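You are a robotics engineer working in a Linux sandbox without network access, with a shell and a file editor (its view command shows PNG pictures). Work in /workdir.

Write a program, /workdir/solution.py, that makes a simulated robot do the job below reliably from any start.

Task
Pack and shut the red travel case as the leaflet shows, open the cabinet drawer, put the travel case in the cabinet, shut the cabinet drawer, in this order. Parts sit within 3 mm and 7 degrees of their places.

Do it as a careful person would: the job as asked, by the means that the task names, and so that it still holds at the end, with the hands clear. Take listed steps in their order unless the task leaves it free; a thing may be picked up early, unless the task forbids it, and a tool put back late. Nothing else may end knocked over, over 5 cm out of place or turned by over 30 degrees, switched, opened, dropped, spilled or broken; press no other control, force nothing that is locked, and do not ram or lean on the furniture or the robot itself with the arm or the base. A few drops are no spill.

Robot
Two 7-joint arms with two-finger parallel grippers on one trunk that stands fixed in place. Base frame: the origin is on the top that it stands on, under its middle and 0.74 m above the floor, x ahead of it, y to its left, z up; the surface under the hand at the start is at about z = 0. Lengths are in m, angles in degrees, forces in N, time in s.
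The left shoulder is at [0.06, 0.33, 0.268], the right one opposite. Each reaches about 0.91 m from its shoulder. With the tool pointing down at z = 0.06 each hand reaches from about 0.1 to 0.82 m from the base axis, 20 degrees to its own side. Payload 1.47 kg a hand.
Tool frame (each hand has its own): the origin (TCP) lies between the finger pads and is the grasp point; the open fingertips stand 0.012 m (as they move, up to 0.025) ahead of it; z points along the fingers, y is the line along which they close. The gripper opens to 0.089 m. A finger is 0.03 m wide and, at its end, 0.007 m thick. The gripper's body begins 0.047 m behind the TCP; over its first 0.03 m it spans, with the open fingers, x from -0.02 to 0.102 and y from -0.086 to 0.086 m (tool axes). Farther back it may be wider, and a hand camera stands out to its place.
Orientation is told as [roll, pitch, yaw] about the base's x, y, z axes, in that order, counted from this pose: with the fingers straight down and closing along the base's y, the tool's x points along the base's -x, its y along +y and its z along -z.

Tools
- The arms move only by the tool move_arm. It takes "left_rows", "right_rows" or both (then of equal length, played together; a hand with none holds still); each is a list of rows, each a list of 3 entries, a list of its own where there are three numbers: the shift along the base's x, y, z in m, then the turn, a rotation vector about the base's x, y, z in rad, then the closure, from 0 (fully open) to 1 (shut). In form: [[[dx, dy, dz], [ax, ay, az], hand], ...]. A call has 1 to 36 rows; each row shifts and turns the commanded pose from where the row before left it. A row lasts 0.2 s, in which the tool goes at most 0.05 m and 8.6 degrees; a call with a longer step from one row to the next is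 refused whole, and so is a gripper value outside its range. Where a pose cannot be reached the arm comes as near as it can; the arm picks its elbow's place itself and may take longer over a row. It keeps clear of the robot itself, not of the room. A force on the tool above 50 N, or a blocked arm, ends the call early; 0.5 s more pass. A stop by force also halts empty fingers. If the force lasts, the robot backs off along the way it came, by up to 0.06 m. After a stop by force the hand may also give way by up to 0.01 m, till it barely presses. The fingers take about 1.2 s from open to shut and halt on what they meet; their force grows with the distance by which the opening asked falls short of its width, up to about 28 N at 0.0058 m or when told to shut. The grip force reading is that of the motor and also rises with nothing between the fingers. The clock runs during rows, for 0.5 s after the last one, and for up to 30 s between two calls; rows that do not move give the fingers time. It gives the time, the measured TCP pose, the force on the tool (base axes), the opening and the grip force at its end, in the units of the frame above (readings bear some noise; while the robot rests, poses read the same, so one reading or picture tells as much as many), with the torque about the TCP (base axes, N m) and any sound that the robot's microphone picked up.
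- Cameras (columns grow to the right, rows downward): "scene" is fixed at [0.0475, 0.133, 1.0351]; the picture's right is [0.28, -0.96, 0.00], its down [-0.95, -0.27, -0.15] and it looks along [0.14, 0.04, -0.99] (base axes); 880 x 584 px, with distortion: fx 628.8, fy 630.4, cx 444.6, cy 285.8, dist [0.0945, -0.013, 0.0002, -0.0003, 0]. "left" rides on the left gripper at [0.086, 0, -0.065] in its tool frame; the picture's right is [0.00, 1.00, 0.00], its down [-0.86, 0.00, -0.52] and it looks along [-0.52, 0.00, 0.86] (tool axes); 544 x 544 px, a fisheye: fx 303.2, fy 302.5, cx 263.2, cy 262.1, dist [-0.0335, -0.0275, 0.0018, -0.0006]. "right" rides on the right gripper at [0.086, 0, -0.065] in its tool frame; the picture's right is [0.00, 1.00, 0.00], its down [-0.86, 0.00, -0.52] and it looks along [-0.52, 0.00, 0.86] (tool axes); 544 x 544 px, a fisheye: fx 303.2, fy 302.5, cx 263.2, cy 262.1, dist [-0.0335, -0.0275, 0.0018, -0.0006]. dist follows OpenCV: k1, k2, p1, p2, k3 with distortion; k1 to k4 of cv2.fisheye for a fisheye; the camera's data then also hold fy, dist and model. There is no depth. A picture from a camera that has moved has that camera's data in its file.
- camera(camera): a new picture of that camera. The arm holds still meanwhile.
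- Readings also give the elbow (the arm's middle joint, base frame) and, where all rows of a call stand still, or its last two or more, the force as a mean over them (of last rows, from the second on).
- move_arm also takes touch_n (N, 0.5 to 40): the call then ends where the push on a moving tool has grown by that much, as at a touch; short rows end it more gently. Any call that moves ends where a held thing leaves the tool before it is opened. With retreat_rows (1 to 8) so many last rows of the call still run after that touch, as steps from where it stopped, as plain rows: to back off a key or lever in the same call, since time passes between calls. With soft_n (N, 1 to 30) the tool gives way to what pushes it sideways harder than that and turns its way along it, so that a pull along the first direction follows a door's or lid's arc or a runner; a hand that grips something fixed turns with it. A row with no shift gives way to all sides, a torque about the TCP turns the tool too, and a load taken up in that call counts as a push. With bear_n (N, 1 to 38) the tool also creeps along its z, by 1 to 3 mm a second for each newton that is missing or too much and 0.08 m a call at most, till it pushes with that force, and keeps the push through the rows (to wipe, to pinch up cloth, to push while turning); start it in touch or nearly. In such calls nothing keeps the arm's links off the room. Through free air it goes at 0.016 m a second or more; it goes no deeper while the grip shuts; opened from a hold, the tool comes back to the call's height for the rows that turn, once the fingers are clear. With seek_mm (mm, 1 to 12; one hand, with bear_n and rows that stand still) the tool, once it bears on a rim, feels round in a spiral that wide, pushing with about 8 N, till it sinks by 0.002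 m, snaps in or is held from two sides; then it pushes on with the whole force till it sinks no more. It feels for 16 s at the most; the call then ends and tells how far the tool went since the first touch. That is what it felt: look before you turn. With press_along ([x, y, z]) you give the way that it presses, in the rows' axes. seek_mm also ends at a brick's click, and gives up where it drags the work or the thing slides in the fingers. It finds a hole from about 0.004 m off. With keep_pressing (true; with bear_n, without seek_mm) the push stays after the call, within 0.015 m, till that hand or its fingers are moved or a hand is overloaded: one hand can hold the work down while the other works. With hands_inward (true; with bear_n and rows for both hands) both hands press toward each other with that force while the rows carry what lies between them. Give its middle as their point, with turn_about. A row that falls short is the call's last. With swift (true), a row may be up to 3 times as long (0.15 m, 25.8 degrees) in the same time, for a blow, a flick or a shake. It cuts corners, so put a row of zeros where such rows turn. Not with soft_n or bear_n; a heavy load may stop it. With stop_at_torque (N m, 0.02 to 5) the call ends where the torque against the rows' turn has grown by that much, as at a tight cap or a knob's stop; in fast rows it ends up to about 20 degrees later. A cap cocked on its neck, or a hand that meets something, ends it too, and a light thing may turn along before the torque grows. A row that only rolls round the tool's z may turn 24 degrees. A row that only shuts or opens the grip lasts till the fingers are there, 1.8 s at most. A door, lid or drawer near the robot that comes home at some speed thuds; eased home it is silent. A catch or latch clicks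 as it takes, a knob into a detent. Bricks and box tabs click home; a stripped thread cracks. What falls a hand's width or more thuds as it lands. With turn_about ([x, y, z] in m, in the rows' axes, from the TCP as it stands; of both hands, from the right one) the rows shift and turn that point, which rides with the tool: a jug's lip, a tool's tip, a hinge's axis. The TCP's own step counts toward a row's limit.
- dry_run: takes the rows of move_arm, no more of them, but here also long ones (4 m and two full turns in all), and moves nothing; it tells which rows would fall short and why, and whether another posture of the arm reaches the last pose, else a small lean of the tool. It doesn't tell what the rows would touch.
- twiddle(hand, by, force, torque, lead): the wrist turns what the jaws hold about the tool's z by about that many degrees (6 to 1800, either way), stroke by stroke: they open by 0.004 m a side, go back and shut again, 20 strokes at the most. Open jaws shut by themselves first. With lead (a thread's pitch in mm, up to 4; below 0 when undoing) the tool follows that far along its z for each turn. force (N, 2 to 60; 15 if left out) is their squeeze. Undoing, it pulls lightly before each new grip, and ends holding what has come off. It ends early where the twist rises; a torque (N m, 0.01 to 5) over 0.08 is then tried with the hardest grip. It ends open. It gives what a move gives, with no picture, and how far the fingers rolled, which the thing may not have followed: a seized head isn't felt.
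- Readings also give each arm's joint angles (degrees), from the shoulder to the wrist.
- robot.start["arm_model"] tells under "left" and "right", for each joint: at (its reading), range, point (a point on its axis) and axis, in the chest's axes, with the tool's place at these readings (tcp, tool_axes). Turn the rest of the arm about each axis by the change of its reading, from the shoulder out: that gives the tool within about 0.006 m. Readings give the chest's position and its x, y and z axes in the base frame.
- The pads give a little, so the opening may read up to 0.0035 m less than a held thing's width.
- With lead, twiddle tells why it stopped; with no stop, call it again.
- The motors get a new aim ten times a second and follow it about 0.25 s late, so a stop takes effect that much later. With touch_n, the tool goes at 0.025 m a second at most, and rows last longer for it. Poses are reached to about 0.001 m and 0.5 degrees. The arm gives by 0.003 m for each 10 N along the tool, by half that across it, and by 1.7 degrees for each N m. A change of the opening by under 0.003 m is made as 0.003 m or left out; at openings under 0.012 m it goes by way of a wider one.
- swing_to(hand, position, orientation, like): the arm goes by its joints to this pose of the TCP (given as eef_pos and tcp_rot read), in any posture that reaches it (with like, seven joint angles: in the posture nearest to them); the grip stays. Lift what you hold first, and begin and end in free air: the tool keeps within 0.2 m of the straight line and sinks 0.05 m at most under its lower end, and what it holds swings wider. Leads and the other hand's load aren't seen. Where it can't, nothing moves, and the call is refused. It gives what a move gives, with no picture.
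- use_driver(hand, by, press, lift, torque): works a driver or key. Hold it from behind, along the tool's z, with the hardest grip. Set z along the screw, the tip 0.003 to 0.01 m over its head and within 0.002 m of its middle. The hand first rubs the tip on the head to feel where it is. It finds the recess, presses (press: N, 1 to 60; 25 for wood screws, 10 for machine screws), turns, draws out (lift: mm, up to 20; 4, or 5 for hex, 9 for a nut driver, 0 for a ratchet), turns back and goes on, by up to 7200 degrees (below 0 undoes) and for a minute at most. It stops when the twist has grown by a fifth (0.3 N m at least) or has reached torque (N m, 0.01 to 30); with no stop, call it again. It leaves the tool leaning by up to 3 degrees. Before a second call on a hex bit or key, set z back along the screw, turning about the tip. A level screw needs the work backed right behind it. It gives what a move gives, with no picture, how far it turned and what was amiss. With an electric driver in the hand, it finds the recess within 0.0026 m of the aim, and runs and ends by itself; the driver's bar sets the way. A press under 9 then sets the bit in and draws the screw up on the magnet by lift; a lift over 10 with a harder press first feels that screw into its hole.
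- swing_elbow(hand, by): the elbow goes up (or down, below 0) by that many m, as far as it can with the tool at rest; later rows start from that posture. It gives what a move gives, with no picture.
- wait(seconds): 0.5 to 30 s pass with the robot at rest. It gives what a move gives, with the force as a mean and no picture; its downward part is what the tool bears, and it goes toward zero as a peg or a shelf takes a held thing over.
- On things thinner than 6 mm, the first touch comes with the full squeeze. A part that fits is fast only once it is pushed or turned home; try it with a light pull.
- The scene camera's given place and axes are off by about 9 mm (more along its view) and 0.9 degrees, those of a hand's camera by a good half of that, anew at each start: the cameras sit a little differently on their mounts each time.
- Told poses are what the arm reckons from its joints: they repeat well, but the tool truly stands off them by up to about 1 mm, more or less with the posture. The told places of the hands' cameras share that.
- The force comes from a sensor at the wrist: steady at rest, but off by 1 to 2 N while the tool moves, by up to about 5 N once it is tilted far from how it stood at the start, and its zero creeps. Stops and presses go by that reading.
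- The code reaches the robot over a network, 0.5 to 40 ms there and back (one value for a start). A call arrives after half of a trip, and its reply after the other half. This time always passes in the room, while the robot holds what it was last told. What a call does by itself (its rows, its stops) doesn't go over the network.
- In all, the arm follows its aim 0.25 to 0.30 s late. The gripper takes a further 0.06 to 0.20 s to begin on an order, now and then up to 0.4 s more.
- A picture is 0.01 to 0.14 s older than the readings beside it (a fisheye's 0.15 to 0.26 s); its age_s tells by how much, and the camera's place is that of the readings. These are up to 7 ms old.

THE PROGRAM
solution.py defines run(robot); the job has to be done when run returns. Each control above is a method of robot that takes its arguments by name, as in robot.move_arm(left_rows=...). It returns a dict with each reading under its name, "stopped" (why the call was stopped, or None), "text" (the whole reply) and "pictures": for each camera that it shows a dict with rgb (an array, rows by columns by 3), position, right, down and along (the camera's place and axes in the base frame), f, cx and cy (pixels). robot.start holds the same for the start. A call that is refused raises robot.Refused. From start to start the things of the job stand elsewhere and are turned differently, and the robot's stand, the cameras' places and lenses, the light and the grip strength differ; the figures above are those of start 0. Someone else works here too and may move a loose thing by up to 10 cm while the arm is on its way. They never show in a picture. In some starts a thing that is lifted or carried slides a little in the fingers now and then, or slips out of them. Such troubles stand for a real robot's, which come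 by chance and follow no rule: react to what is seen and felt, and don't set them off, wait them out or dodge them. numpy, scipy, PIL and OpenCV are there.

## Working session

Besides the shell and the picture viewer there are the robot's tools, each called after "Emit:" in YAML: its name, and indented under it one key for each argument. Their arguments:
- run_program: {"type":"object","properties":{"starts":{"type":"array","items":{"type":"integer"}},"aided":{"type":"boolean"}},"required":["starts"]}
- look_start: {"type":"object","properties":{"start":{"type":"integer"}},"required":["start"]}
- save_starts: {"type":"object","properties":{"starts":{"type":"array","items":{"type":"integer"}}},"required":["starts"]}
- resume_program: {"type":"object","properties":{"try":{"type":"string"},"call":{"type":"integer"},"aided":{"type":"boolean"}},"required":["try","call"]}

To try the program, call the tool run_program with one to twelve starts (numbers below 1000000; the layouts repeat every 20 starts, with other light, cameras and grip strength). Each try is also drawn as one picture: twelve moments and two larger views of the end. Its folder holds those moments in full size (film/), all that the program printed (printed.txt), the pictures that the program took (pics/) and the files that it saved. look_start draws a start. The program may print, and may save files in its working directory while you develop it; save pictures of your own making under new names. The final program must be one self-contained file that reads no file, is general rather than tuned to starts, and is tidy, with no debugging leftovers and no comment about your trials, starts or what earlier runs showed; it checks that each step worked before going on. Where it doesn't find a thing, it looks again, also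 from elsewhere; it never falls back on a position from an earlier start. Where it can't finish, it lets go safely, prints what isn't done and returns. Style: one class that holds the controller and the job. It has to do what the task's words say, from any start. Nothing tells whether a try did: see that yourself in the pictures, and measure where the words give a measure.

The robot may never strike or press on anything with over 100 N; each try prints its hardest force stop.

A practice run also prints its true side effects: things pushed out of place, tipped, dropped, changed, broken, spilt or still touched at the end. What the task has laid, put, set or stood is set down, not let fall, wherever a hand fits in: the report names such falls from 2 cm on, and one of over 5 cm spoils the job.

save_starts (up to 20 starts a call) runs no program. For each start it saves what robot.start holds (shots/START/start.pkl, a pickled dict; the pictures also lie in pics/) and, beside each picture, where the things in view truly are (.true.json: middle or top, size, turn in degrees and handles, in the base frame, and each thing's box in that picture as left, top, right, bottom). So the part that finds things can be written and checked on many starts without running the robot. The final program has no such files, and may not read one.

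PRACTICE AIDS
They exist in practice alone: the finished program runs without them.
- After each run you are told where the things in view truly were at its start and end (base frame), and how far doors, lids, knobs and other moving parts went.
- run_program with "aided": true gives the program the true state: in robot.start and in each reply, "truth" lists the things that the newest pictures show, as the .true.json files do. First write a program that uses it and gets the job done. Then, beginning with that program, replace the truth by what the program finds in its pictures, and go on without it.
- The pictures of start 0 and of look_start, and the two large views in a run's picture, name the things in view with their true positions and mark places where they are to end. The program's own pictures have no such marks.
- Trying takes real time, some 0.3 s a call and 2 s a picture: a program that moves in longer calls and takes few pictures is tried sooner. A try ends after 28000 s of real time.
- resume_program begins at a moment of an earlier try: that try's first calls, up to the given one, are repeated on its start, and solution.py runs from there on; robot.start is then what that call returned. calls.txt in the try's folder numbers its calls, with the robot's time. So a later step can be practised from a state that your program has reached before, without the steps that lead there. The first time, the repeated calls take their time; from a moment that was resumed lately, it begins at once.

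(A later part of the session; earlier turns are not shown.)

Emit:
run_program:
  starts: [200,201,202,203,204,205,206,207,208,209,210,211]

```text
start 200: the program ran to its end; ended at 1304 s after 939 calls; force stops 0; side effects: none; picture: runs/100_start200/film.png
truly, at the start (base frame, m): travel case middle [0.162, 0.135, 0.007], turned 154.0 degrees; knurled cuticle pusher middle [0.143, -0.052, 0.02], turned -118.0 degrees; brass ear pick middle [0.228, -0.097, 0.02], turned -118.0 degrees; pocket nail file middle [0.172, -0.067, 0.02], turned -118.0 degrees; fingernail clipper middle [0.115, -0.037, 0.021], turned -118.0 degrees; slant tweezers middle [0.256, -0.112, 0.021], turned -118.0 degrees; toenail clipper middle [0.2, -0.082, 0.022], turned -118.0 degrees; cabinet drawer middle [0.366, 0.438, 0.034], slid to 0.0 (shut 0.0, open 0.135); manicure leaflet middle [0.57, 0.03, 0.133], turned -88.0 degrees; one drawer cabinet middle [0.393, 0.429, 0.046], turned -108.0 degrees; tool rest middle [0.186, -0.074, 0.009], turned -118.0 degrees; toenail clipper elastic middle [0.188, 0.139, 0.008], slid to -0.0 (shut 0.0, open 0.004); slant tweezers elastic middle [0.181, 0.124, 0.007], slid to -0.0 (shut 0.0, open 0.004); fingernail clipper elastic middle [0.174, 0.11, 0.007], slid to -0.0 (shut 0.0, open 0.004); pocket nail file elastic middle [0.163, 0.088, 0.009], slid to -0.0 (shut 0.0, open 0.004); brass ear pick elastic middle [0.156, 0.073, 0.009], slid to -0.0 (shut 0.0, open 0.004)
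truly, at the end (base frame, m): cabinet drawer middle [0.366, 0.438, 0.034], slid to 0.0 (shut 0.0, open 0.135); one drawer cabinet middle [0.393, 0.429, 0.046], turned -107.0 degrees
truly, parts that move: cabinet drawer slides from 0 (shut) to 135 (open) mm: 0 at the start, 0 to 135 on the way, 0 at the end; toenail clipper elastic slides from 0 (shut) to 4 (open) mm: -0 at the start, -0 to 0.4 on the way, 0.4 at the end; slant tweezers elastic slides from 0 (shut) to 4 (open) mm: -0 at the start, -0 to 0.5 on the way, 0.4 at the end; fingernail clipper elastic slides from 0 (shut) to 4 (open) mm: -0 at the start, -0 to 0.5 on the way, 0.4 at the end; pocket nail file elastic slides from 0 (shut) to 4 (open) mm: -0 at the start, -0 to 0.3 on the way, 0.3 at the end; brass ear pick elastic slides from 0 (shut) to 4 (open) mm: -0 at the start, -0 to 0.3 on the way, 0.3 at the end; knurled cuticle pusher elastic slides from 0 (shut) to 4 (open) mm: -0 at the start, -0 to 0.3 on the way, 0.3 at the end; travel case lid turns from 0 (shut) to 180 (open) degrees: 180 at the start, -0 to 181 on the way, -0 at the end
pack the cuticle pusher: the right arm stopped: stopped in row 8 (right hand): the held thing left the tool; the commanded pose is now the measured one
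pack the toenail clipper: the right arm stopped: stopped in row 6 (right hand): the held thing left the tool; the commanded pose is now the measured one
Done.

start 201: the program ran to its end; ended at 1345 s after 890 calls; force stops 0; side effects: none; picture: runs/100_start201/film.png
truly, at the start (base frame, m): travel case middle [0.329, -0.061, 0.007], turned -35.0 degrees; knurled cuticle pusher middle [0.241, -0.252, 0.02], turned -59.0 degrees; brass ear pick middle [0.323, -0.203, 0.02], turned -59.0 degrees; pocket nail file middle [0.268, -0.235, 0.02], turned -59.0 degrees; fingernail clipper middle [0.213, -0.268, 0.021], turned -59.0 degrees; slant tweezers middle [0.351, -0.186, 0.021], turned -59.0 degrees; toenail clipper middle [0.296, -0.219, 0.022], turned -59.0 degrees; cabinet drawer middle [0.328, 0.252, 0.034], slid to 0.0 (shut 0.0, open 0.135); one drawer cabinet middle [0.356, 0.257, 0.046], turned -81.0 degrees; manicure leaflet middle [0.589, -0.24, 0.133], turned -81.0 degrees; knurled cuticle pusher elastic middle [0.353, 0.013, 0.009], slid to -0.0 (shut 0.0, open 0.004); brass ear pick elastic middle [0.343, -0.001, 0.009], slid to -0.0 (shut 0.0, open 0.004); travel case lid middle [0.361, -0.013, 0.004], turned to 180.0 degrees (shut 0.0, open 180.0); pocket nail file elastic middle [0.334, -0.014, 0.009], slid to -0.0 (shut 0.0, open 0.004); tool rest middle [0.282, -0.227, 0.009], turned -59.0 degrees; fingernail clipper elastic middle [0.32, -0.034, 0.007], slid to -0.0 (shut 0.0, open 0.004)
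truly, at the end (base frame, m): cabinet drawer middle [0.356, 0.255, 0.034], slid to -0.0 (shut 0.0, open 0.135)
truly, parts that move: cabinet drawer slides from 0 (shut) to 135 (open) mm: 0 at the start, 0 to 135 on the way, -0 at the end; knurled cuticle pusher elastic slides from 0 (shut) to 4 (open) mm: -0 at the start, -0 to 0.3 on the way, 0.3 at the end; brass ear pick elastic slides from 0 (shut) to 4 (open) mm: -0 at the start, -0 to 0.3 on the way, 0.3 at the end; travel case lid turns from 0 (shut) to 180 (open) degrees: 180 at the start, -0 to 181 on the way, -0 at the end; pocket nail file elastic slides from 0 (shut) to 4 (open) mm: -0 at the start, -0 to 0.3 on the way, 0.3 at the end; fingernail clipper elastic slides from 0 (shut) to 4 (open) mm: -0 at the start, -0 to 0.5 on the way, 0.4 at the end; slant tweezers elastic slides from 0 (shut) to 4 (open) mm: -0 at the start, -0 to 0.5 on the way, 0.4 at the end; toenail clipper elastic slides from 0 (shut) to 4 (open) mm: -0 at the start, -0 to 0.4 on the way, 0.3 at the end
Done.

start 202: the program ran to its end; ended at 1115 s after 735 calls; force stops 0; side effects: none; picture: runs/100_start202/film.png
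truly, at the start (base frame, m): travel case middle [0.295, 0.043, 0.007], turned 86.0 degrees; knurled cuticle pusher middle [0.264, -0.227, 0.02], turned -81.0 degrees; brass ear pick middle [0.359, -0.212, 0.02], turned -81.0 degrees; pocket nail file middle [0.296, -0.222, 0.02], turned -81.0 degrees; fingernail clipper middle [0.233, -0.232, 0.021], turned -81.0 degrees; slant tweezers middle [0.391, -0.206, 0.021], turned -81.0 degrees; toenail clipper middle [0.327, -0.217, 0.022], turned -81.0 degrees; cabinet drawer middle [0.37, 0.321, 0.034], slid to 0.0 (shut 0.0, open 0.135); one drawer cabinet middle [0.396, 0.309, 0.046], turned -115.0 degrees; manicure leaflet middle [0.611, -0.136, 0.133], turned -90.0 degrees; toenail clipper elastic middle [0.309, 0.02, 0.008], slid to -0.0 (shut 0.0, open 0.004); slant tweezers elastic middle [0.292, 0.021, 0.007], slid to -0.0 (shut 0.0, open 0.004); fingernail clipper elastic middle [0.276, 0.022, 0.007], slid to -0.0 (shut 0.0, open 0.004); tool rest middle [0.312, -0.219, 0.009], turned -81.0 degrees; pocket nail file elastic middle [0.252, 0.024, 0.009], slid to -0.0 (shut 0.0, open 0.004); brass ear pick elastic middle [0.236, 0.025, 0.009], slid to -0.0 (shut 0.0, open 0.004)
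truly, at the end (base frame, m): cabinet drawer middle [0.369, 0.321, 0.034], slid to -0.0 (shut 0.0, open 0.135); one drawer cabinet middle [0.395, 0.309, 0.046], turned -115.0 degrees
truly, parts that move: cabinet drawer slides from 0 (shut) to 135 (open) mm: 0 at the start, 0 to 135 on the way, -0 at the end; toenail clipper elastic slides from 0 (shut) to 4 (open) mm: -0 at the start, -0 to 0.5 on the way, 0.4 at the end; slant tweezers elastic slides from 0 (shut) to 4 (open) mm: -0 at the start, -0 to 0.5 on the way, 0.4 at the end; fingernail clipper elastic slides from 0 (shut) to 4 (open) mm: -0 at the start, -0 to 0.5 on the way, 0.4 at the end; pocket nail file elastic slides from 0 (shut) to 4 (open) mm: -0 at the start, -0 to 0.3 on the way, 0.3 at the end; brass ear pick elastic slides from 0 (shut) to 4 (open) mm: -0 at the start, -0 to 0.3 on the way, 0.3 at the end; knurled cuticle pusher elastic slides from 0 (shut) to 4 (open) mm: -0 at the start, -0 to 0.3 on the way, 0.3 at the end; travel case lid turns from 0 (shut) to 180 (open) degrees: 180 at the start, -0 to 181 on the way, -0 at the end
make room to work: the right arm stopped: stopped in row 21 (right hand): the held thing left the tool; the commanded pose is now the measured one
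Done.

start 203: the program ran to its end; ended at 1101 s after 759 calls; force stops 0; side effects: none; picture: runs/100_start203/film.png
truly, at the start (base frame, m): travel case middle [0.315, 0.017, 0.007], turned 7.0 degrees; knurled cuticle pusher middle [0.314, -0.146, 0.02], turned -121.0 degrees; brass ear pick middle [0.396, -0.196, 0.02], turned -121.0 degrees; pocket nail file middle [0.341, -0.163, 0.02], turned -121.0 degrees; fingernail clipper middle [0.286, -0.129, 0.021], turned -121.0 degrees; slant tweezers middle [0.423, -0.213, 0.021], turned -121.0 degrees; toenail clipper middle [0.368, -0.179, 0.022], turned -121.0 degrees; cabinet drawer middle [0.47, 0.379, 0.034], slid to 0.0 (shut 0.0, open 0.135); manicure leaflet middle [0.603, -0.066, 0.133], turned -94.0 degrees; one drawer cabinet middle [0.499, 0.382, 0.046], turned -84.0 degrees; tool rest middle [0.355, -0.171, 0.009], turned -121.0 degrees; toenail clipper elastic middle [0.296, -0.001, 0.008], slid to -0.0 (shut 0.0, open 0.004); slant tweezers elastic middle [0.294, 0.016, 0.007], slid to -0.0 (shut 0.0, open 0.004); fingernail clipper elastic middle [0.292, 0.031, 0.007], slid to -0.0 (shut 0.0, open 0.004); pocket nail file elastic middle [0.289, 0.056, 0.009], slid to -0.0 (shut 0.0, open 0.004); travel case lid middle [0.309, 0.075, 0.004], turned to 180.0 degrees (shut 0.0, open 180.0)
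truly, at the end (base frame, m): travel case middle [0.465, 0.38, 0.03], turned -83.0 degrees; cabinet drawer middle [0.47, 0.379, 0.034], slid to -0.0 (shut 0.0, open 0.135); travel case lid middle [0.465, 0.38, 0.046], turned to -0.0 degrees (shut 0.0, open 180.0); one drawer cabinet middle [0.498, 0.382, 0.046], turned -84.0 degrees
truly, parts that move: cabinet drawer slides from 0 (shut) to 135 (open) mm: 0 at the start, 0 to 135 on the way, -0 at the end; toenail clipper elastic slides from 0 (shut) to 4 (open) mm: -0 at the start, -0 to 0.5 on the way, 0.4 at the end; slant tweezers elastic slides from 0 (shut) to 4 (open) mm: -0 at the start, -0 to 0.5 on the way, 0.4 at the end; fingernail clipper elastic slides from 0 (shut) to 4 (open) mm: -0 at the start, -0 to 0.4 on the way, 0.3 at the end; pocket nail file elastic slides from 0 (shut) to 4 (open) mm: -0 at the start, -0 to 0.3 on the way, 0.3 at the end; travel case lid turns from 0 (shut) to 180 (open) degrees: 180 at the start, -0 to 181 on the way, -0 at the end; brass ear pick elastic slides from 0 (shut) to 4 (open) mm: -0 at the start, -0 to 0.3 on the way, 0.3 at the end; knurled cuticle pusher elastic slides from 0 (shut) to 4 (open) mm: -0 at the start, -0 to 0.3 on the way, 0.3 at the end
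make room to work: the right arm stopped: stopped in row 17 (right hand): the held thing left the tool; the commanded pose is now the measured one
pack the cuticle pusher: the right arm stopped: stopped in row 4 (right hand): the held thing left the tool; the commanded pose is now the measured one
Done.

start 204: the program ran to its end; ended at 455 s after 290 calls; force stops 0; side effects: none; picture: runs/100_start204/film.png
truly, at the start (base frame, m): travel case middle [0.203, 0.089, 0.007], turned -26.0 degrees; knurled cuticle pusher middle [0.253, -0.087, 0.02], turned -111.0 degrees; brass ear pick middle [0.343, -0.121, 0.02], turned -111.0 degrees; pocket nail file middle [0.283, -0.098, 0.02], turned -111.0 degrees; fingernail clipper middle [0.223, -0.076, 0.021], turned -111.0 degrees; slant tweezers middle [0.373, -0.132, 0.021], turned -111.0 degrees; toenail clipper middle [0.313, -0.11, 0.022], turned -111.0 degrees; cabinet drawer middle [0.438, 0.335, 0.034], slid to 0.0 (shut 0.0, open 0.135); manicure leaflet middle [0.553, -0.102, 0.133], turned -82.0 degrees; one drawer cabinet middle [0.463, 0.321, 0.046], turned -120.0 degrees; tool rest middle [0.298, -0.104, 0.009], turned -111.0 degrees; travel case lid middle [0.229, 0.141, 0.004], turned to 180.0 degrees (shut 0.0, open 180.0); pocket nail file elastic middle [0.202, 0.136, 0.009], slid to -0.0 (shut 0.0, open 0.004)
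truly, at the end (base frame, m): travel case middle [0.239, 0.081, 0.007], turned -88.0 degrees; knurled cuticle pusher middle [0.309, 0.068, 0.009], turned -95.0 degrees; brass ear pick middle [0.343, -0.121, 0.02], turned -111.0 degrees; pocket nail file middle [0.283, -0.098, 0.02], turned -111.0 degrees; fingernail clipper middle [0.223, -0.076, 0.021], turned -111.0 degrees; slant tweezers middle [0.373, -0.132, 0.021], turned -111.0 degrees; toenail clipper middle [0.313, -0.11, 0.022], turned -111.0 degrees; cabinet drawer middle [0.438, 0.335, 0.034], slid to 0.0 (shut 0.0, open 0.135); one drawer cabinet middle [0.463, 0.321, 0.046], turned -120.0 degrees; manicure leaflet middle [0.553, -0.102, 0.133], turned -82.0 degrees; knurled cuticle pusher elastic middle [0.312, 0.106, 0.009], slid to -0.0 (shut 0.0, open 0.004); brass ear pick elastic middle [0.295, 0.106, 0.009], slid to -0.0 (shut 0.0, open 0.004); pocket nail file elastic middle [0.279, 0.105, 0.009], slid to -0.0 (shut 0.0, open 0.004); tool rest middle [0.298, -0.104, 0.009], turned -111.0 degrees; fingernail clipper elastic middle [0.254, 0.104, 0.007], slid to -0.0 (shut 0.0, open 0.004); travel case lid middle [0.296, 0.084, 0.004], turned to 180.0 degrees (shut 0.0, open 180.0)
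truly, parts that move: cabinet drawer slides from 0 (shut) to 135 (open) mm: 0 at the start, 0 to 0 on the way, 0 at the end; travel case lid turns from 0 (shut) to 180 (open) degrees: 180 at the start, 180 to 181 on the way, 180 at the end; pocket nail file elastic slides from 0 (shut) to 4 (open) mm: -0 at the start, -0 to -0 on the way, -0 at the end; toenail clipper elastic slides from 0 (shut) to 4 (open) mm: -0 at the start, -0 to -0 on the way, -0 at the end; slant tweezers elastic slides from 0 (shut) to 4 (open) mm: -0 at the start, -0 to -0 on the way, -0 at the end; fingernail clipper elastic slides from 0 (shut) to 4 (open) mm: -0 at the start, -0 to -0 on the way, -0 at the end; knurled cuticle pusher elastic slides from 0 (shut) to 4 (open) mm: -0 at the start, -0 to -0 on the way, -0 at the end; brass ear pick elastic slides from 0 (shut) to 4 (open) mm: -0 at the start, -0 to -0 on the way, -0 at the end
pack the cuticle pusher: the left arm stopped: out of reach
pack the cuticle pusher: the left arm stopped: out of reach
pack the cuticle pusher: the left arm stopped: out of reach
pack the cuticle pusher: the left arm stopped: out of reach
pack the cuticle pusher: the left arm stopped: out of reach
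pack the cuticle pusher: the left arm stopped: out of reach
pack the cuticle pusher: the left arm stopped: out of reach
pack the cuticle pusher: the left arm stopped: out of reach
Not done: pack the cuticle pusher, pack the ear pick, pack the nail file, pack the fingernail clipper, pack the toenail clipper, pack the tweezers, check the packing, shut the case, clear the drawer's way, open the drawer, put the case in the drawer, shut the drawer, tidy up

start 205: the program ran to its end; ended at 914 s after 613 calls; force stops 0; side effects: none; picture: runs/100_start205/film.png
truly, at the start (base frame, m): travel case middle [0.358, -0.07, 0.007], turned 7.0 degrees; knurled cuticle pusher middle [0.301, -0.208, 0.02], turned -91.0 degrees; brass ear pick middle [0.397, -0.21, 0.02], turned -91.0 degrees; pocket nail file middle [0.333, -0.208, 0.02], turned -91.0 degrees; fingernail clipper middle [0.269, -0.207, 0.021], turned -91.0 degrees; slant tweezers middle [0.429, -0.21, 0.021], turned -91.0 degrees; toenail clipper middle [0.365, -0.209, 0.022], turned -91.0 degrees; cabinet drawer middle [0.425, 0.261, 0.034], slid to 0.0 (shut 0.0, open 0.135); one drawer cabinet middle [0.454, 0.26, 0.046], turned -93.0 degrees; toenail clipper elastic middle [0.338, -0.088, 0.008], slid to -0.0 (shut 0.0, open 0.004); knurled cuticle pusher elastic middle [0.326, 0.001, 0.009], slid to -0.0 (shut 0.0, open 0.004); slant tweezers elastic middle [0.336, -0.072, 0.007], slid to -0.0 (shut 0.0, open 0.004); tool rest middle [0.349, -0.209, 0.009], turned -91.0 degrees; fingernail clipper elastic middle [0.334, -0.056, 0.007], slid to -0.0 (shut 0.0, open 0.004); travel case lid middle [0.35, -0.013, 0.004], turned to 180.0 degrees (shut 0.0, open 180.0); brass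 ear pick elastic middle [0.328, -0.015, 0.009], slid to -0.0 (shut 0.0, open 0.004)
truly, at the end (base frame, m): cabinet drawer middle [0.424, 0.263, 0.034], slid to -0.0 (shut 0.0, open 0.135)
truly, parts that move: cabinet drawer slides from 0 (shut) to 135 (open) mm: 0 at the start, 0 to 135 on the way, -0 at the end; toenail clipper elastic slides from 0 (shut) to 4 (open) mm: -0 at the start, -0 to 0.5 on the way, 0.4 at the end; knurled cuticle pusher elastic slides from 0 (shut) to 4 (open) mm: -0 at the start, -0 to 0.3 on the way, 0.3 at the end; slant tweezers elastic slides from 0 (shut) to 4 (open) mm: -0 at the start, -0 to 0.5 on the way, 0.4 at the end; fingernail clipper elastic slides from 0 (shut) to 4 (open) mm: -0 at the start, -0 to 0.4 on the way, 0.3 at the end; travel case lid turns from 0 (shut) to 180 (open) degrees: 180 at the start, -0 to 181 on the way, -0 at the end; brass ear pick elastic slides from 0 (shut) to 4 (open) mm: -0 at the start, -0 to 0.3 on the way, 0.3 at the end; pocket nail file elastic slides from 0 (shut) to 4 (open) mm: -0 at the start, -0 to 0.3 on the way, 0.3 at the end
Done.

start 206: the program ran to its end; ended at 1005 s after 675 calls; force stops 0; side effects: none; picture: runs/100_start206/film.png
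truly, at the start (base frame, m): travel case middle [0.406, -0.07, 0.007], turned -4.0 degrees; knurled cuticle pusher middle [0.311, -0.305, 0.02], turned -81.0 degrees; brass ear pick middle [0.406, -0.29, 0.02], turned -81.0 degrees; pocket nail file middle [0.342, -0.3, 0.02], turned -81.0 degrees; fingernail clipper middle [0.279, -0.31, 0.021], turned -81.0 degrees; slant tweezers middle [0.437, -0.285, 0.021], turned -81.0 degrees; toenail clipper middle [0.374, -0.295, 0.022], turned -81.0 degrees; cabinet drawer middle [0.367, 0.246, 0.034], slid to 0.0 (shut 0.0, open 0.135); one drawer cabinet middle [0.391, 0.23, 0.046], turned -124.0 degrees; toenail clipper elastic middle [0.383, -0.084, 0.008], slid to -0.0 (shut 0.0, open 0.004); slant tweezers elastic middle [0.384, -0.068, 0.007], slid to -0.0 (shut 0.0, open 0.004); fingernail clipper elastic middle [0.385, -0.052, 0.007], slid to -0.0 (shut 0.0, open 0.004); pocket nail file elastic middle [0.387, -0.027, 0.009], slid to -0.0 (shut 0.0, open 0.004); brass ear pick elastic middle [0.388, -0.011, 0.009], slid to -0.0 (shut 0.0, open 0.004); travel case lid middle [0.41, -0.012, 0.004], turned to 180.0 degrees (shut 0.0, open 180.0); knurled cuticle pusher elastic middle [0.389, 0.006, 0.009], slid to -0.0 (shut 0.0, open 0.004)
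truly, at the end (base frame, m): cabinet drawer middle [0.366, 0.246, 0.034], slid to -0.0 (shut 0.0, open 0.135)
truly, parts that move: cabinet drawer slides from 0 (shut) to 135 (open) mm: 0 at the start, 0 to 135 on the way, -0 at the end; toenail clipper elastic slides from 0 (shut) to 4 (open) mm: -0 at the start, -0 to 0.6 on the way, 0.5 at the end; slant tweezers elastic slides from 0 (shut) to 4 (open) mm: -0 at the start, -0 to 0.5 on the way, 0.4 at the end; fingernail clipper elastic slides from 0 (shut) to 4 (open) mm: -0 at the start, -0 to 0.4 on the way, 0.3 at the end; pocket nail file elastic slides from 0 (shut) to 4 (open) mm: -0 at the start, -0 to 0.3 on the way, 0.3 at the end; brass ear pick elastic slides from 0 (shut) to 4 (open) mm: -0 at the start, -0 to 0.3 on the way, 0.3 at the end; travel case lid turns from 0 (shut) to 180 (open) degrees: 180 at the start, -0 to 181 on the way, -0 at the end; knurled cuticle pusher elastic slides from 0 (shut) to 4 (open) mm: -0 at the start, -0 to 0.3 on the way, 0.3 at the end
Done.

start 207: the program ran to its end; ended at 1376 s after 860 calls; force stops 0; side effects: none; picture: runs/100_start207/film.png
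truly, at the start (base frame, m): travel case middle [0.251, -0.046, 0.007], turned 84.0 degrees; knurled cuticle pusher middle [0.113, -0.184, 0.02], turned -89.0 degrees; brass ear pick middle [0.209, -0.183, 0.02], turned -89.0 degrees; pocket nail file middle [0.145, -0.184, 0.02], turned -89.0 degrees; fingernail clipper middle [0.081, -0.185, 0.021], turned -89.0 degrees; slant tweezers middle [0.241, -0.182, 0.021], turned -89.0 degrees; toenail clipper middle [0.177, -0.183, 0.022], turned -89.0 degrees; cabinet drawer middle [0.331, 0.279, 0.034], slid to 0.0 (shut 0.0, open 0.135); manicure leaflet middle [0.542, -0.181, 0.133], turned -81.0 degrees; one drawer cabinet middle [0.358, 0.287, 0.046], turned -72.0 degrees; toenail clipper elastic middle [0.264, -0.069, 0.008], slid to -0.0 (shut 0.0, open 0.004); slant tweezers elastic middle [0.248, -0.068, 0.007], slid to -0.0 (shut 0.0, open 0.004); fingernail clipper elastic middle [0.232, -0.066, 0.007], slid to -0.0 (shut 0.0, open 0.004); pocket nail file elastic middle [0.207, -0.064, 0.009], slid to -0.0 (shut 0.0, open 0.004); tool rest middle [0.161, -0.183, 0.009], turned -89.0 degrees; brass ear pick elastic middle [0.191, -0.062, 0.009], slid to -0.0 (shut 0.0, open 0.004)
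truly, at the end (base frame, m): cabinet drawer middle [0.357, 0.298, 0.034], slid to 0.0 (shut 0.0, open 0.135); one drawer cabinet middle [0.385, 0.305, 0.046], turned -76.0 degrees
truly, parts that move: cabinet drawer slides from 0 (shut) to 135 (open) mm: 0 at the start, 0 to 135 on the way, 0 at the end; toenail clipper elastic slides from 0 (shut) to 4 (open) mm: -0 at the start, -0 to 0.5 on the way, 0.4 at the end; slant tweezers elastic slides from 0 (shut) to 4 (open) mm: -0 at the start, -0 to 0.5 on the way, 0.4 at the end; fingernail clipper elastic slides from 0 (shut) to 4 (open) mm: -0 at the start, -0 to 0.5 on the way, 0.4 at the end; pocket nail file elastic slides from 0 (shut) to 4 (open) mm: -0 at the start, -0 to 0.3 on the way, 0.3 at the end; brass ear pick elastic slides from 0 (shut) to 4 (open) mm: -0 at the start, -0 to 0.3 on the way, 0.3 at the end; knurled cuticle pusher elastic slides from 0 (shut) to 4 (open) mm: -0 at the start, -0 to 0.3 on the way, 0.3 at the end; travel case lid turns from 0 (shut) to 180 (open) degrees: 180 at the start, -0 to 181 on the way, -0 at the end
Done.

start 208: the program ran to its end; ended at 1334 s after 902 calls; force stops 0; side effects: none; picture: runs/100_start208/film.png
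truly, at the start (base frame, m): travel case middle [0.304, -0.028, 0.007], turned -74.0 degrees; knurled cuticle pusher middle [0.235, -0.201, 0.02], turned -83.0 degrees; brass ear pick middle [0.33, -0.189, 0.02], turned -83.0 degrees; pocket nail file middle [0.266, -0.197, 0.02], turned -83.0 degrees; fingernail clipper middle [0.203, -0.205, 0.021], turned -83.0 degrees; slant tweezers middle [0.362, -0.185, 0.021], turned -83.0 degrees; toenail clipper middle [0.298, -0.193, 0.022], turned -83.0 degrees; cabinet drawer middle [0.401, 0.362, 0.034], slid to 0.0 (shut 0.0, open 0.135); manicure leaflet middle [0.534, -0.071, 0.133], turned -81.0 degrees; one drawer cabinet middle [0.429, 0.356, 0.046], turned -102.0 degrees; knurled cuticle pusher elastic middle [0.37, 0.013, 0.009], slid to -0.0 (shut 0.0, open 0.004); brass ear pick elastic middle [0.354, 0.009, 0.009], slid to -0.0 (shut 0.0, open 0.004); travel case lid middle [0.36, -0.012, 0.004], turned to 180.0 degrees (shut 0.0, open 180.0); pocket nail file elastic middle [0.338, 0.004, 0.009], slid to -0.0 (shut 0.0, open 0.004); fingernail clipper elastic middle [0.315, -0.002, 0.007], slid to -0.0 (shut 0.0, open 0.004); slant tweezers elastic middle [0.299, -0.006, 0.007], slid to -0.0 (shut 0.0, open 0.004)
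truly, at the end (base frame, m): cabinet drawer middle [0.401, 0.364, 0.034], slid to 0.0 (shut 0.0, open 0.135); one drawer cabinet middle [0.429, 0.358, 0.046], turned -102.0 degrees
truly, parts that move: cabinet drawer slides from 0 (shut) to 135 (open) mm: 0 at the start, 0 to 135 on the way, 0 at the end; knurled cuticle pusher elastic slides from 0 (shut) to 4 (open) mm: -0 at the start, -0 to 0.3 on the way, 0.3 at the end; brass ear pick elastic slides from 0 (shut) to 4 (open) mm: -0 at the start, -0 to 0.3 on the way, 0.3 at the end; travel case lid turns from 0 (shut) to 180 (open) degrees: 180 at the start, -0 to 181 on the way, -0 at the end; pocket nail file elastic slides from 0 (shut) to 4 (open) mm: -0 at the start, -0 to 0.3 on the way, 0.3 at the end; fingernail clipper elastic slides from 0 (shut) to 4 (open) mm: -0 at the start, -0 to 0.4 on the way, 0.2 at the end; slant tweezers elastic slides from 0 (shut) to 4 (open) mm: -0 at the start, -0 to 0.4 on the way, 0.4 at the end; toenail clipper elastic slides from 0 (shut) to 4 (open) mm: -0 at the start, -0 to 0.4 on the way, 0.3 at the end
Done.

start 209: the program ran to its end; ended at 1369 s after 913 calls; force stops 0; side effects: none; picture: runs/100_start209/film.png
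truly, at the start (base frame, m): travel case middle [0.354, -0.166, 0.007], turned 95.0 degrees; knurled cuticle pusher middle [0.099, -0.192, 0.02], turned -90.0 degrees; brass ear pick middle [0.195, -0.192, 0.02], turned -90.0 degrees; pocket nail file middle [0.131, -0.192, 0.02], turned -90.0 degrees; fingernail clipper middle [0.067, -0.192, 0.021], turned -90.0 degrees; slant tweezers middle [0.227, -0.192, 0.021], turned -90.0 degrees; toenail clipper middle [0.163, -0.192, 0.022], turned -90.0 degrees; cabinet drawer middle [0.372, 0.206, 0.034], slid to 0.0 (shut 0.0, open 0.135); manicure leaflet middle [0.542, -0.197, 0.133], turned -87.0 degrees; one drawer cabinet middle [0.401, 0.209, 0.046], turned -84.0 degrees; toenail clipper elastic middle [0.371, -0.187, 0.008], slid to -0.0 (shut 0.0, open 0.004); slant tweezers elastic middle [0.355, -0.188, 0.007], slid to -0.0 (shut 0.0, open 0.004); fingernail clipper elastic middle [0.339, -0.19, 0.007], slid to -0.0 (shut 0.0, open 0.004); pocket nail file elastic middle [0.315, -0.192, 0.009], slid to -0.0 (shut 0.0, open 0.004); brass ear pick elastic middle [0.298, -0.194, 0.009], slid to -0.0 (shut 0.0, open 0.004); knurled cuticle pusher elastic middle [0.282, -0.195, 0.009], slid to -0.0 (shut 0.0, open 0.004)
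truly, at the end (base frame, m): cabinet drawer middle [0.372, 0.206, 0.034], slid to -0.0 (shut 0.0, open 0.135)
truly, parts that move: cabinet drawer slides from 0 (shut) to 135 (open) mm: 0 at the start, 0 to 135 on the way, -0 at the end; toenail clipper elastic slides from 0 (shut) to 4 (open) mm: -0 at the start, -0 to 0.3 on the way, 0.2 at the end; slant tweezers elastic slides from 0 (shut) to 4 (open) mm: -0 at the start, -0 to 0.5 on the way, 0.4 at the end; fingernail clipper elastic slides from 0 (shut) to 4 (open) mm: -0 at the start, -0 to 0.4 on the way, 0.2 at the end; pocket nail file elastic slides from 0 (shut) to 4 (open) mm: -0 at the start, -0 to 0.3 on the way, 0.3 at the end; brass ear pick elastic slides from 0 (shut) to 4 (open) mm: -0 at the start, -0 to 0.3 on the way, 0.3 at the end; knurled cuticle pusher elastic slides from 0 (shut) to 4 (open) mm: -0 at the start, -0 to 0.3 on the way, 0.3 at the end; travel case lid turns from 0 (shut) to 180 (open) degrees: 180 at the start, -0 to 181 on the way, -0 at the end
Done.

start 210: the program ran to its end; ended at 1157 s after 769 calls; force stops 0; side effects: none; picture: runs/100_start210/film.png
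truly, at the start (base frame, m): travel case middle [0.414, -0.084, 0.007], turned 6.0 degrees; knurled cuticle pusher middle [0.348, -0.182, 0.02], turned -95.0 degrees; brass ear pick middle [0.444, -0.191, 0.02], turned -95.0 degrees; pocket nail file middle [0.38, -0.185, 0.02], turned -95.0 degrees; fingernail clipper middle [0.317, -0.179, 0.021], turned -95.0 degrees; slant tweezers middle [0.476, -0.194, 0.021], turned -95.0 degrees; toenail clipper middle [0.412, -0.188, 0.022], turned -95.0 degrees; cabinet drawer middle [0.378, 0.232, 0.034], slid to 0.0 (shut 0.0, open 0.135); one drawer cabinet middle [0.407, 0.232, 0.046], turned -90.0 degrees; toenail clipper elastic middle [0.394, -0.102, 0.008], slid to -0.0 (shut 0.0, open 0.004); slant tweezers elastic middle [0.392, -0.085, 0.007], slid to -0.0 (shut 0.0, open 0.004); tool rest middle [0.396, -0.186, 0.009], turned -95.0 degrees; fingernail clipper elastic middle [0.39, -0.069, 0.007], slid to -0.0 (shut 0.0, open 0.004); pocket nail file elastic middle [0.388, -0.045, 0.009], slid to -0.0 (shut 0.0, open 0.004); brass ear pick elastic middle [0.386, -0.029, 0.009], slid to -0.0 (shut 0.0, open 0.004); knurled cuticle pusher elastic middle [0.384, -0.012, 0.009], slid to -0.0 (shut 0.0, open 0.004)
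truly, at the end (base frame, m): cabinet drawer middle [0.378, 0.232, 0.034], slid to -0.0 (shut 0.0, open 0.135)
truly, parts that move: cabinet drawer slides from 0 (shut) to 135 (open) mm: 0 at the start, 0 to 135 on the way, -0 at the end; toenail clipper elastic slides from 0 (shut) to 4 (open) mm: -0 at the start, -0 to 0.4 on the way, 0.3 at the end; slant tweezers elastic slides from 0 (shut) to 4 (open) mm: -0 at the start, -0 to 0.5 on the way, 0.4 at the end; fingernail clipper elastic slides from 0 (shut) to 4 (open) mm: -0 at the start, -0 to 0.4 on the way, 0.3 at the end; pocket nail file elastic slides from 0 (shut) to 4 (open) mm: -0 at the start, -0 to 0.3 on the way, 0.3 at the end; brass ear pick elastic slides from 0 (shut) to 4 (open) mm: -0 at the start, -0 to 0.3 on the way, 0.3 at the end; knurled cuticle pusher elastic slides from 0 (shut) to 4 (open) mm: -0 at the start, -0 to 0.3 on the way, 0.3 at the end; travel case lid turns from 0 (shut) to 180 (open) degrees: 180 at the start, -0 to 181 on the way, -0 at the end
Done.

start 211: the program ran to its end; ended at 1125 s after 787 calls; force stops 0; side effects: none; picture: runs/100_start211/film.png
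truly, at the start (base frame, m): travel case middle [0.321, -0.062, 0.007], turned -41.0 degrees; knurled cuticle pusher middle [0.181, -0.222, 0.02], turned -96.0 degrees; brass ear pick middle [0.276, -0.232, 0.02], turned -96.0 degrees; pocket nail file middle [0.213, -0.225, 0.02], turned -96.0 degrees; fingernail clipper middle [0.149, -0.219, 0.021], turned -96.0 degrees; slant tweezers middle [0.308, -0.235, 0.021], turned -96.0 degrees; toenail clipper middle [0.244, -0.228, 0.022], turned -96.0 degrees; cabinet drawer middle [0.384, 0.248, 0.034], slid to 0.0 (shut 0.0, open 0.135); manicure leaflet middle [0.581, -0.174, 0.133], turned -79.0 degrees; knurled cuticle pusher elastic middle [0.353, 0.009, 0.009], slid to -0.0 (shut 0.0, open 0.004); brass ear pick elastic middle [0.342, -0.004, 0.009], slid to -0.0 (shut 0.0, open 0.004); one drawer cabinet middle [0.411, 0.256, 0.046], turned -73.0 degrees; pocket nail file elastic middle [0.332, -0.016, 0.009], slid to -0.0 (shut 0.0, open 0.004); travel case lid middle [0.359, -0.018, 0.004], turned to 180.0 degrees (shut 0.0, open 180.0); fingernail clipper elastic middle [0.316, -0.035, 0.007], slid to -0.0 (shut 0.0, open 0.004); slant tweezers elastic middle [0.305, -0.047, 0.007], slid to -0.0 (shut 0.0, open 0.004)
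truly, at the end (base frame, m): travel case middle [0.329, -0.107, 0.007], turned -154.0 degrees; knurled cuticle pusher middle [0.381, -0.165, 0.009], turned -153.0 degrees; brass ear pick middle [0.374, -0.149, 0.009], turned -153.0 degrees; pocket nail file middle [0.344, -0.148, 0.012], turned -141.0 degrees; fingernail clipper middle [0.26, -0.393, 0.021], turned -56.0 degrees; slant tweezers middle [0.393, -0.304, 0.021], turned -56.0 degrees; toenail clipper middle [0.34, -0.34, 0.022], turned -56.0 degrees; cabinet drawer middle [0.384, 0.248, 0.034], slid to 0.0 (shut 0.0, open 0.135); one drawer cabinet middle [0.411, 0.256, 0.046], turned -73.0 degrees; tool rest middle [0.327, -0.349, 0.009], turned -56.0 degrees; manicure leaflet middle [0.582, -0.174, 0.133], turned -80.0 degrees; knurled cuticle pusher elastic middle [0.382, -0.164, 0.009], slid to 0.0003 (shut 0.0, open 0.004); travel case lid middle [0.354, -0.159, 0.004], turned to 180.0 degrees (shut 0.0, open 180.0); brass ear pick elastic middle [0.374, -0.149, 0.009], slid to 0.0003 (shut 0.0, open 0.004); pocket nail file elastic middle [0.367, -0.134, 0.009], slid to -0.0 (shut 0.0, open 0.004); fingernail clipper elastic middle [0.356, -0.113, 0.007], slid to -0.0 (shut 0.0, open 0.004)
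truly, parts that move: cabinet drawer slides from 0 (shut) to 135 (open) mm: 0 at the start, 0 to 0 on the way, 0 at the end; knurled cuticle pusher elastic slides from 0 (shut) to 4 (open) mm: -0 at the start, -0 to 0.3 on the way, 0.3 at the end; brass ear pick elastic slides from 0 (shut) to 4 (open) mm: -0 at the start, -0 to 0.3 on the way, 0.3 at the end; pocket nail file elastic slides from 0 (shut) to 4 (open) mm: -0 at the start, -0 to -0 on the way, -0 at the end; travel case lid turns from 0 (shut) to 180 (open) degrees: 180 at the start, 178 to 181 on the way, 180 at the end; fingernail clipper elastic slides from 0 (shut) to 4 (open) mm: -0 at the start, -0 to -0 on the way, -0 at the end; slant tweezers elastic slides from 0 (shut) to 4 (open) mm: -0 at the start, -0 to -0 on the way, -0 at the end; toenail clipper elastic slides from 0 (shut) to 4 (open) mm: -0 at the start, -0 to -0 on the way, -0 at the end
make room to work: the right arm stopped: stopped in row 9 (right hand): the held thing left the tool; the commanded pose is now the measured one
pack the nail file: the nail file is not in its lane
pack the nail file: the right arm stopped: stopped in row 2 (right hand): the held thing left the tool; the commanded pose is now the measured one
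pack the nail file: the grip missed
pack the nail file: the grip missed
pack the nail file: the grip missed
pack the nail file: the grip missed
pack the nail file: the grip missed
pack the nail file: the grip missed
Not done: pack the nail file, pack the fingernail clipper, pack the toenail clipper, pack the tweezers, check the packing, shut the case, clear the drawer's way, open the drawer, put the case in the drawer, shut the drawer, tidy up
```

```bash
cd /workdir && ls && ls dev && wc -l dev/*.py solution.py
```

```text
dev
pics
runs
shots
solution.py
start0
v
a_head.py
b_geo.py
base.py
c_vis.py
chk.py
col.py
d_plan.py
e1.py
e10.py
e11.py
e12.py
e13.py
e14.py
e15.py
e16.py
e2.py
e3.py
e4.py
e5.py
e6.py
e7.py
e8.py
e9.py
e_job.py
fit1.py
fk.py
inh.py
lay.py
lg.sh
lies.py
main.py
mk.sh
pk.sh
plan0.py
plan1.py
rec.sh
rs.py
rs2.py
sh.py
shim.py
stray.py
sub.py
t1.py
t10.py
t11.py
t12.py
t13.py
t14.py
t15.py
t16.py
t17.py
t18.py
t19.py
t2.py
t20.py
t21.py
t22.py
t23.py
t24.py
t25.py
t26.py
t3.py
t4.py
t5.py
t6.py
t7.py
t8.py
t9.py
two.py
vis.py
x_belief.py
x_belief2.py
x_casedrop.py
x_drop.py
x_droptest.py
x_joints.py
x_near.py
x_pics.py
   127 dev/a_head.py
   192 dev/b_geo.py
    49 dev/base.py
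   249 dev/c_vis.py
    17 dev/chk.py
    30 dev/col.py
   159 dev/d_plan.py
    25 dev/e1.py
    25 dev/e10.py
    27 dev/e11.py
    33 dev/e12.py
    28 dev/e13.py
    23 dev/e14.py
    24 dev/e15.py
    12 dev/e16.py
    35 dev/e2.py
    23 dev/e3.py
    15 dev/e4.py
    23 dev/e5.py
    16 dev/e6.py
    22 dev/e7.py
    26 dev/e8.py
    20 dev/e9.py
  1044 dev/e_job.py
    67 dev/fit1.py
    16 dev/fk.py
    12 dev/inh.py
    33 dev/lay.py
    24 dev/lies.py
  1771 dev/main.py
    59 dev/plan0.py
    18 dev/plan1.py
     6 dev/rs.py
    12 dev/rs2.py
    18 dev/sh.py
   129 dev/shim.py
    80 dev/stray.py
     6 dev/sub.py
    18 dev/t1.py
    20 dev/t10.py
     8 dev/t11.py
    14 dev/t12.py
    17 dev/t13.py
    14 dev/t14.py
    22 dev/t15.py
    17 dev/t16.py
    32 dev/t17.py
    13 dev/t18.py
    39 dev/t19.py
    16 dev/t2.py
    22 dev/t20.py
    24 dev/t21.py
    23 dev/t22.py
    30 dev/t23.py
    13 dev/t24.py
    20 dev/t25.py
    27 dev/t26.py
     6 dev/t3.py
     7 dev/t4.py
    10 dev/t5.py
    16 dev/t6.py
    22 dev/t7.py
    21 dev/t8.py
     8 dev/t9.py
    10 dev/two.py
    43 dev/vis.py
    25 dev/x_belief.py
    29 dev/x_belief2.py
    13 dev/x_casedrop.py
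    11 dev/x_drop.py
    16 dev/x_droptest.py
     1 dev/x_joints.py
    21 dev/x_near.py
     9 dev/x_pics.py
  1771 solution.py
  6923 total
```

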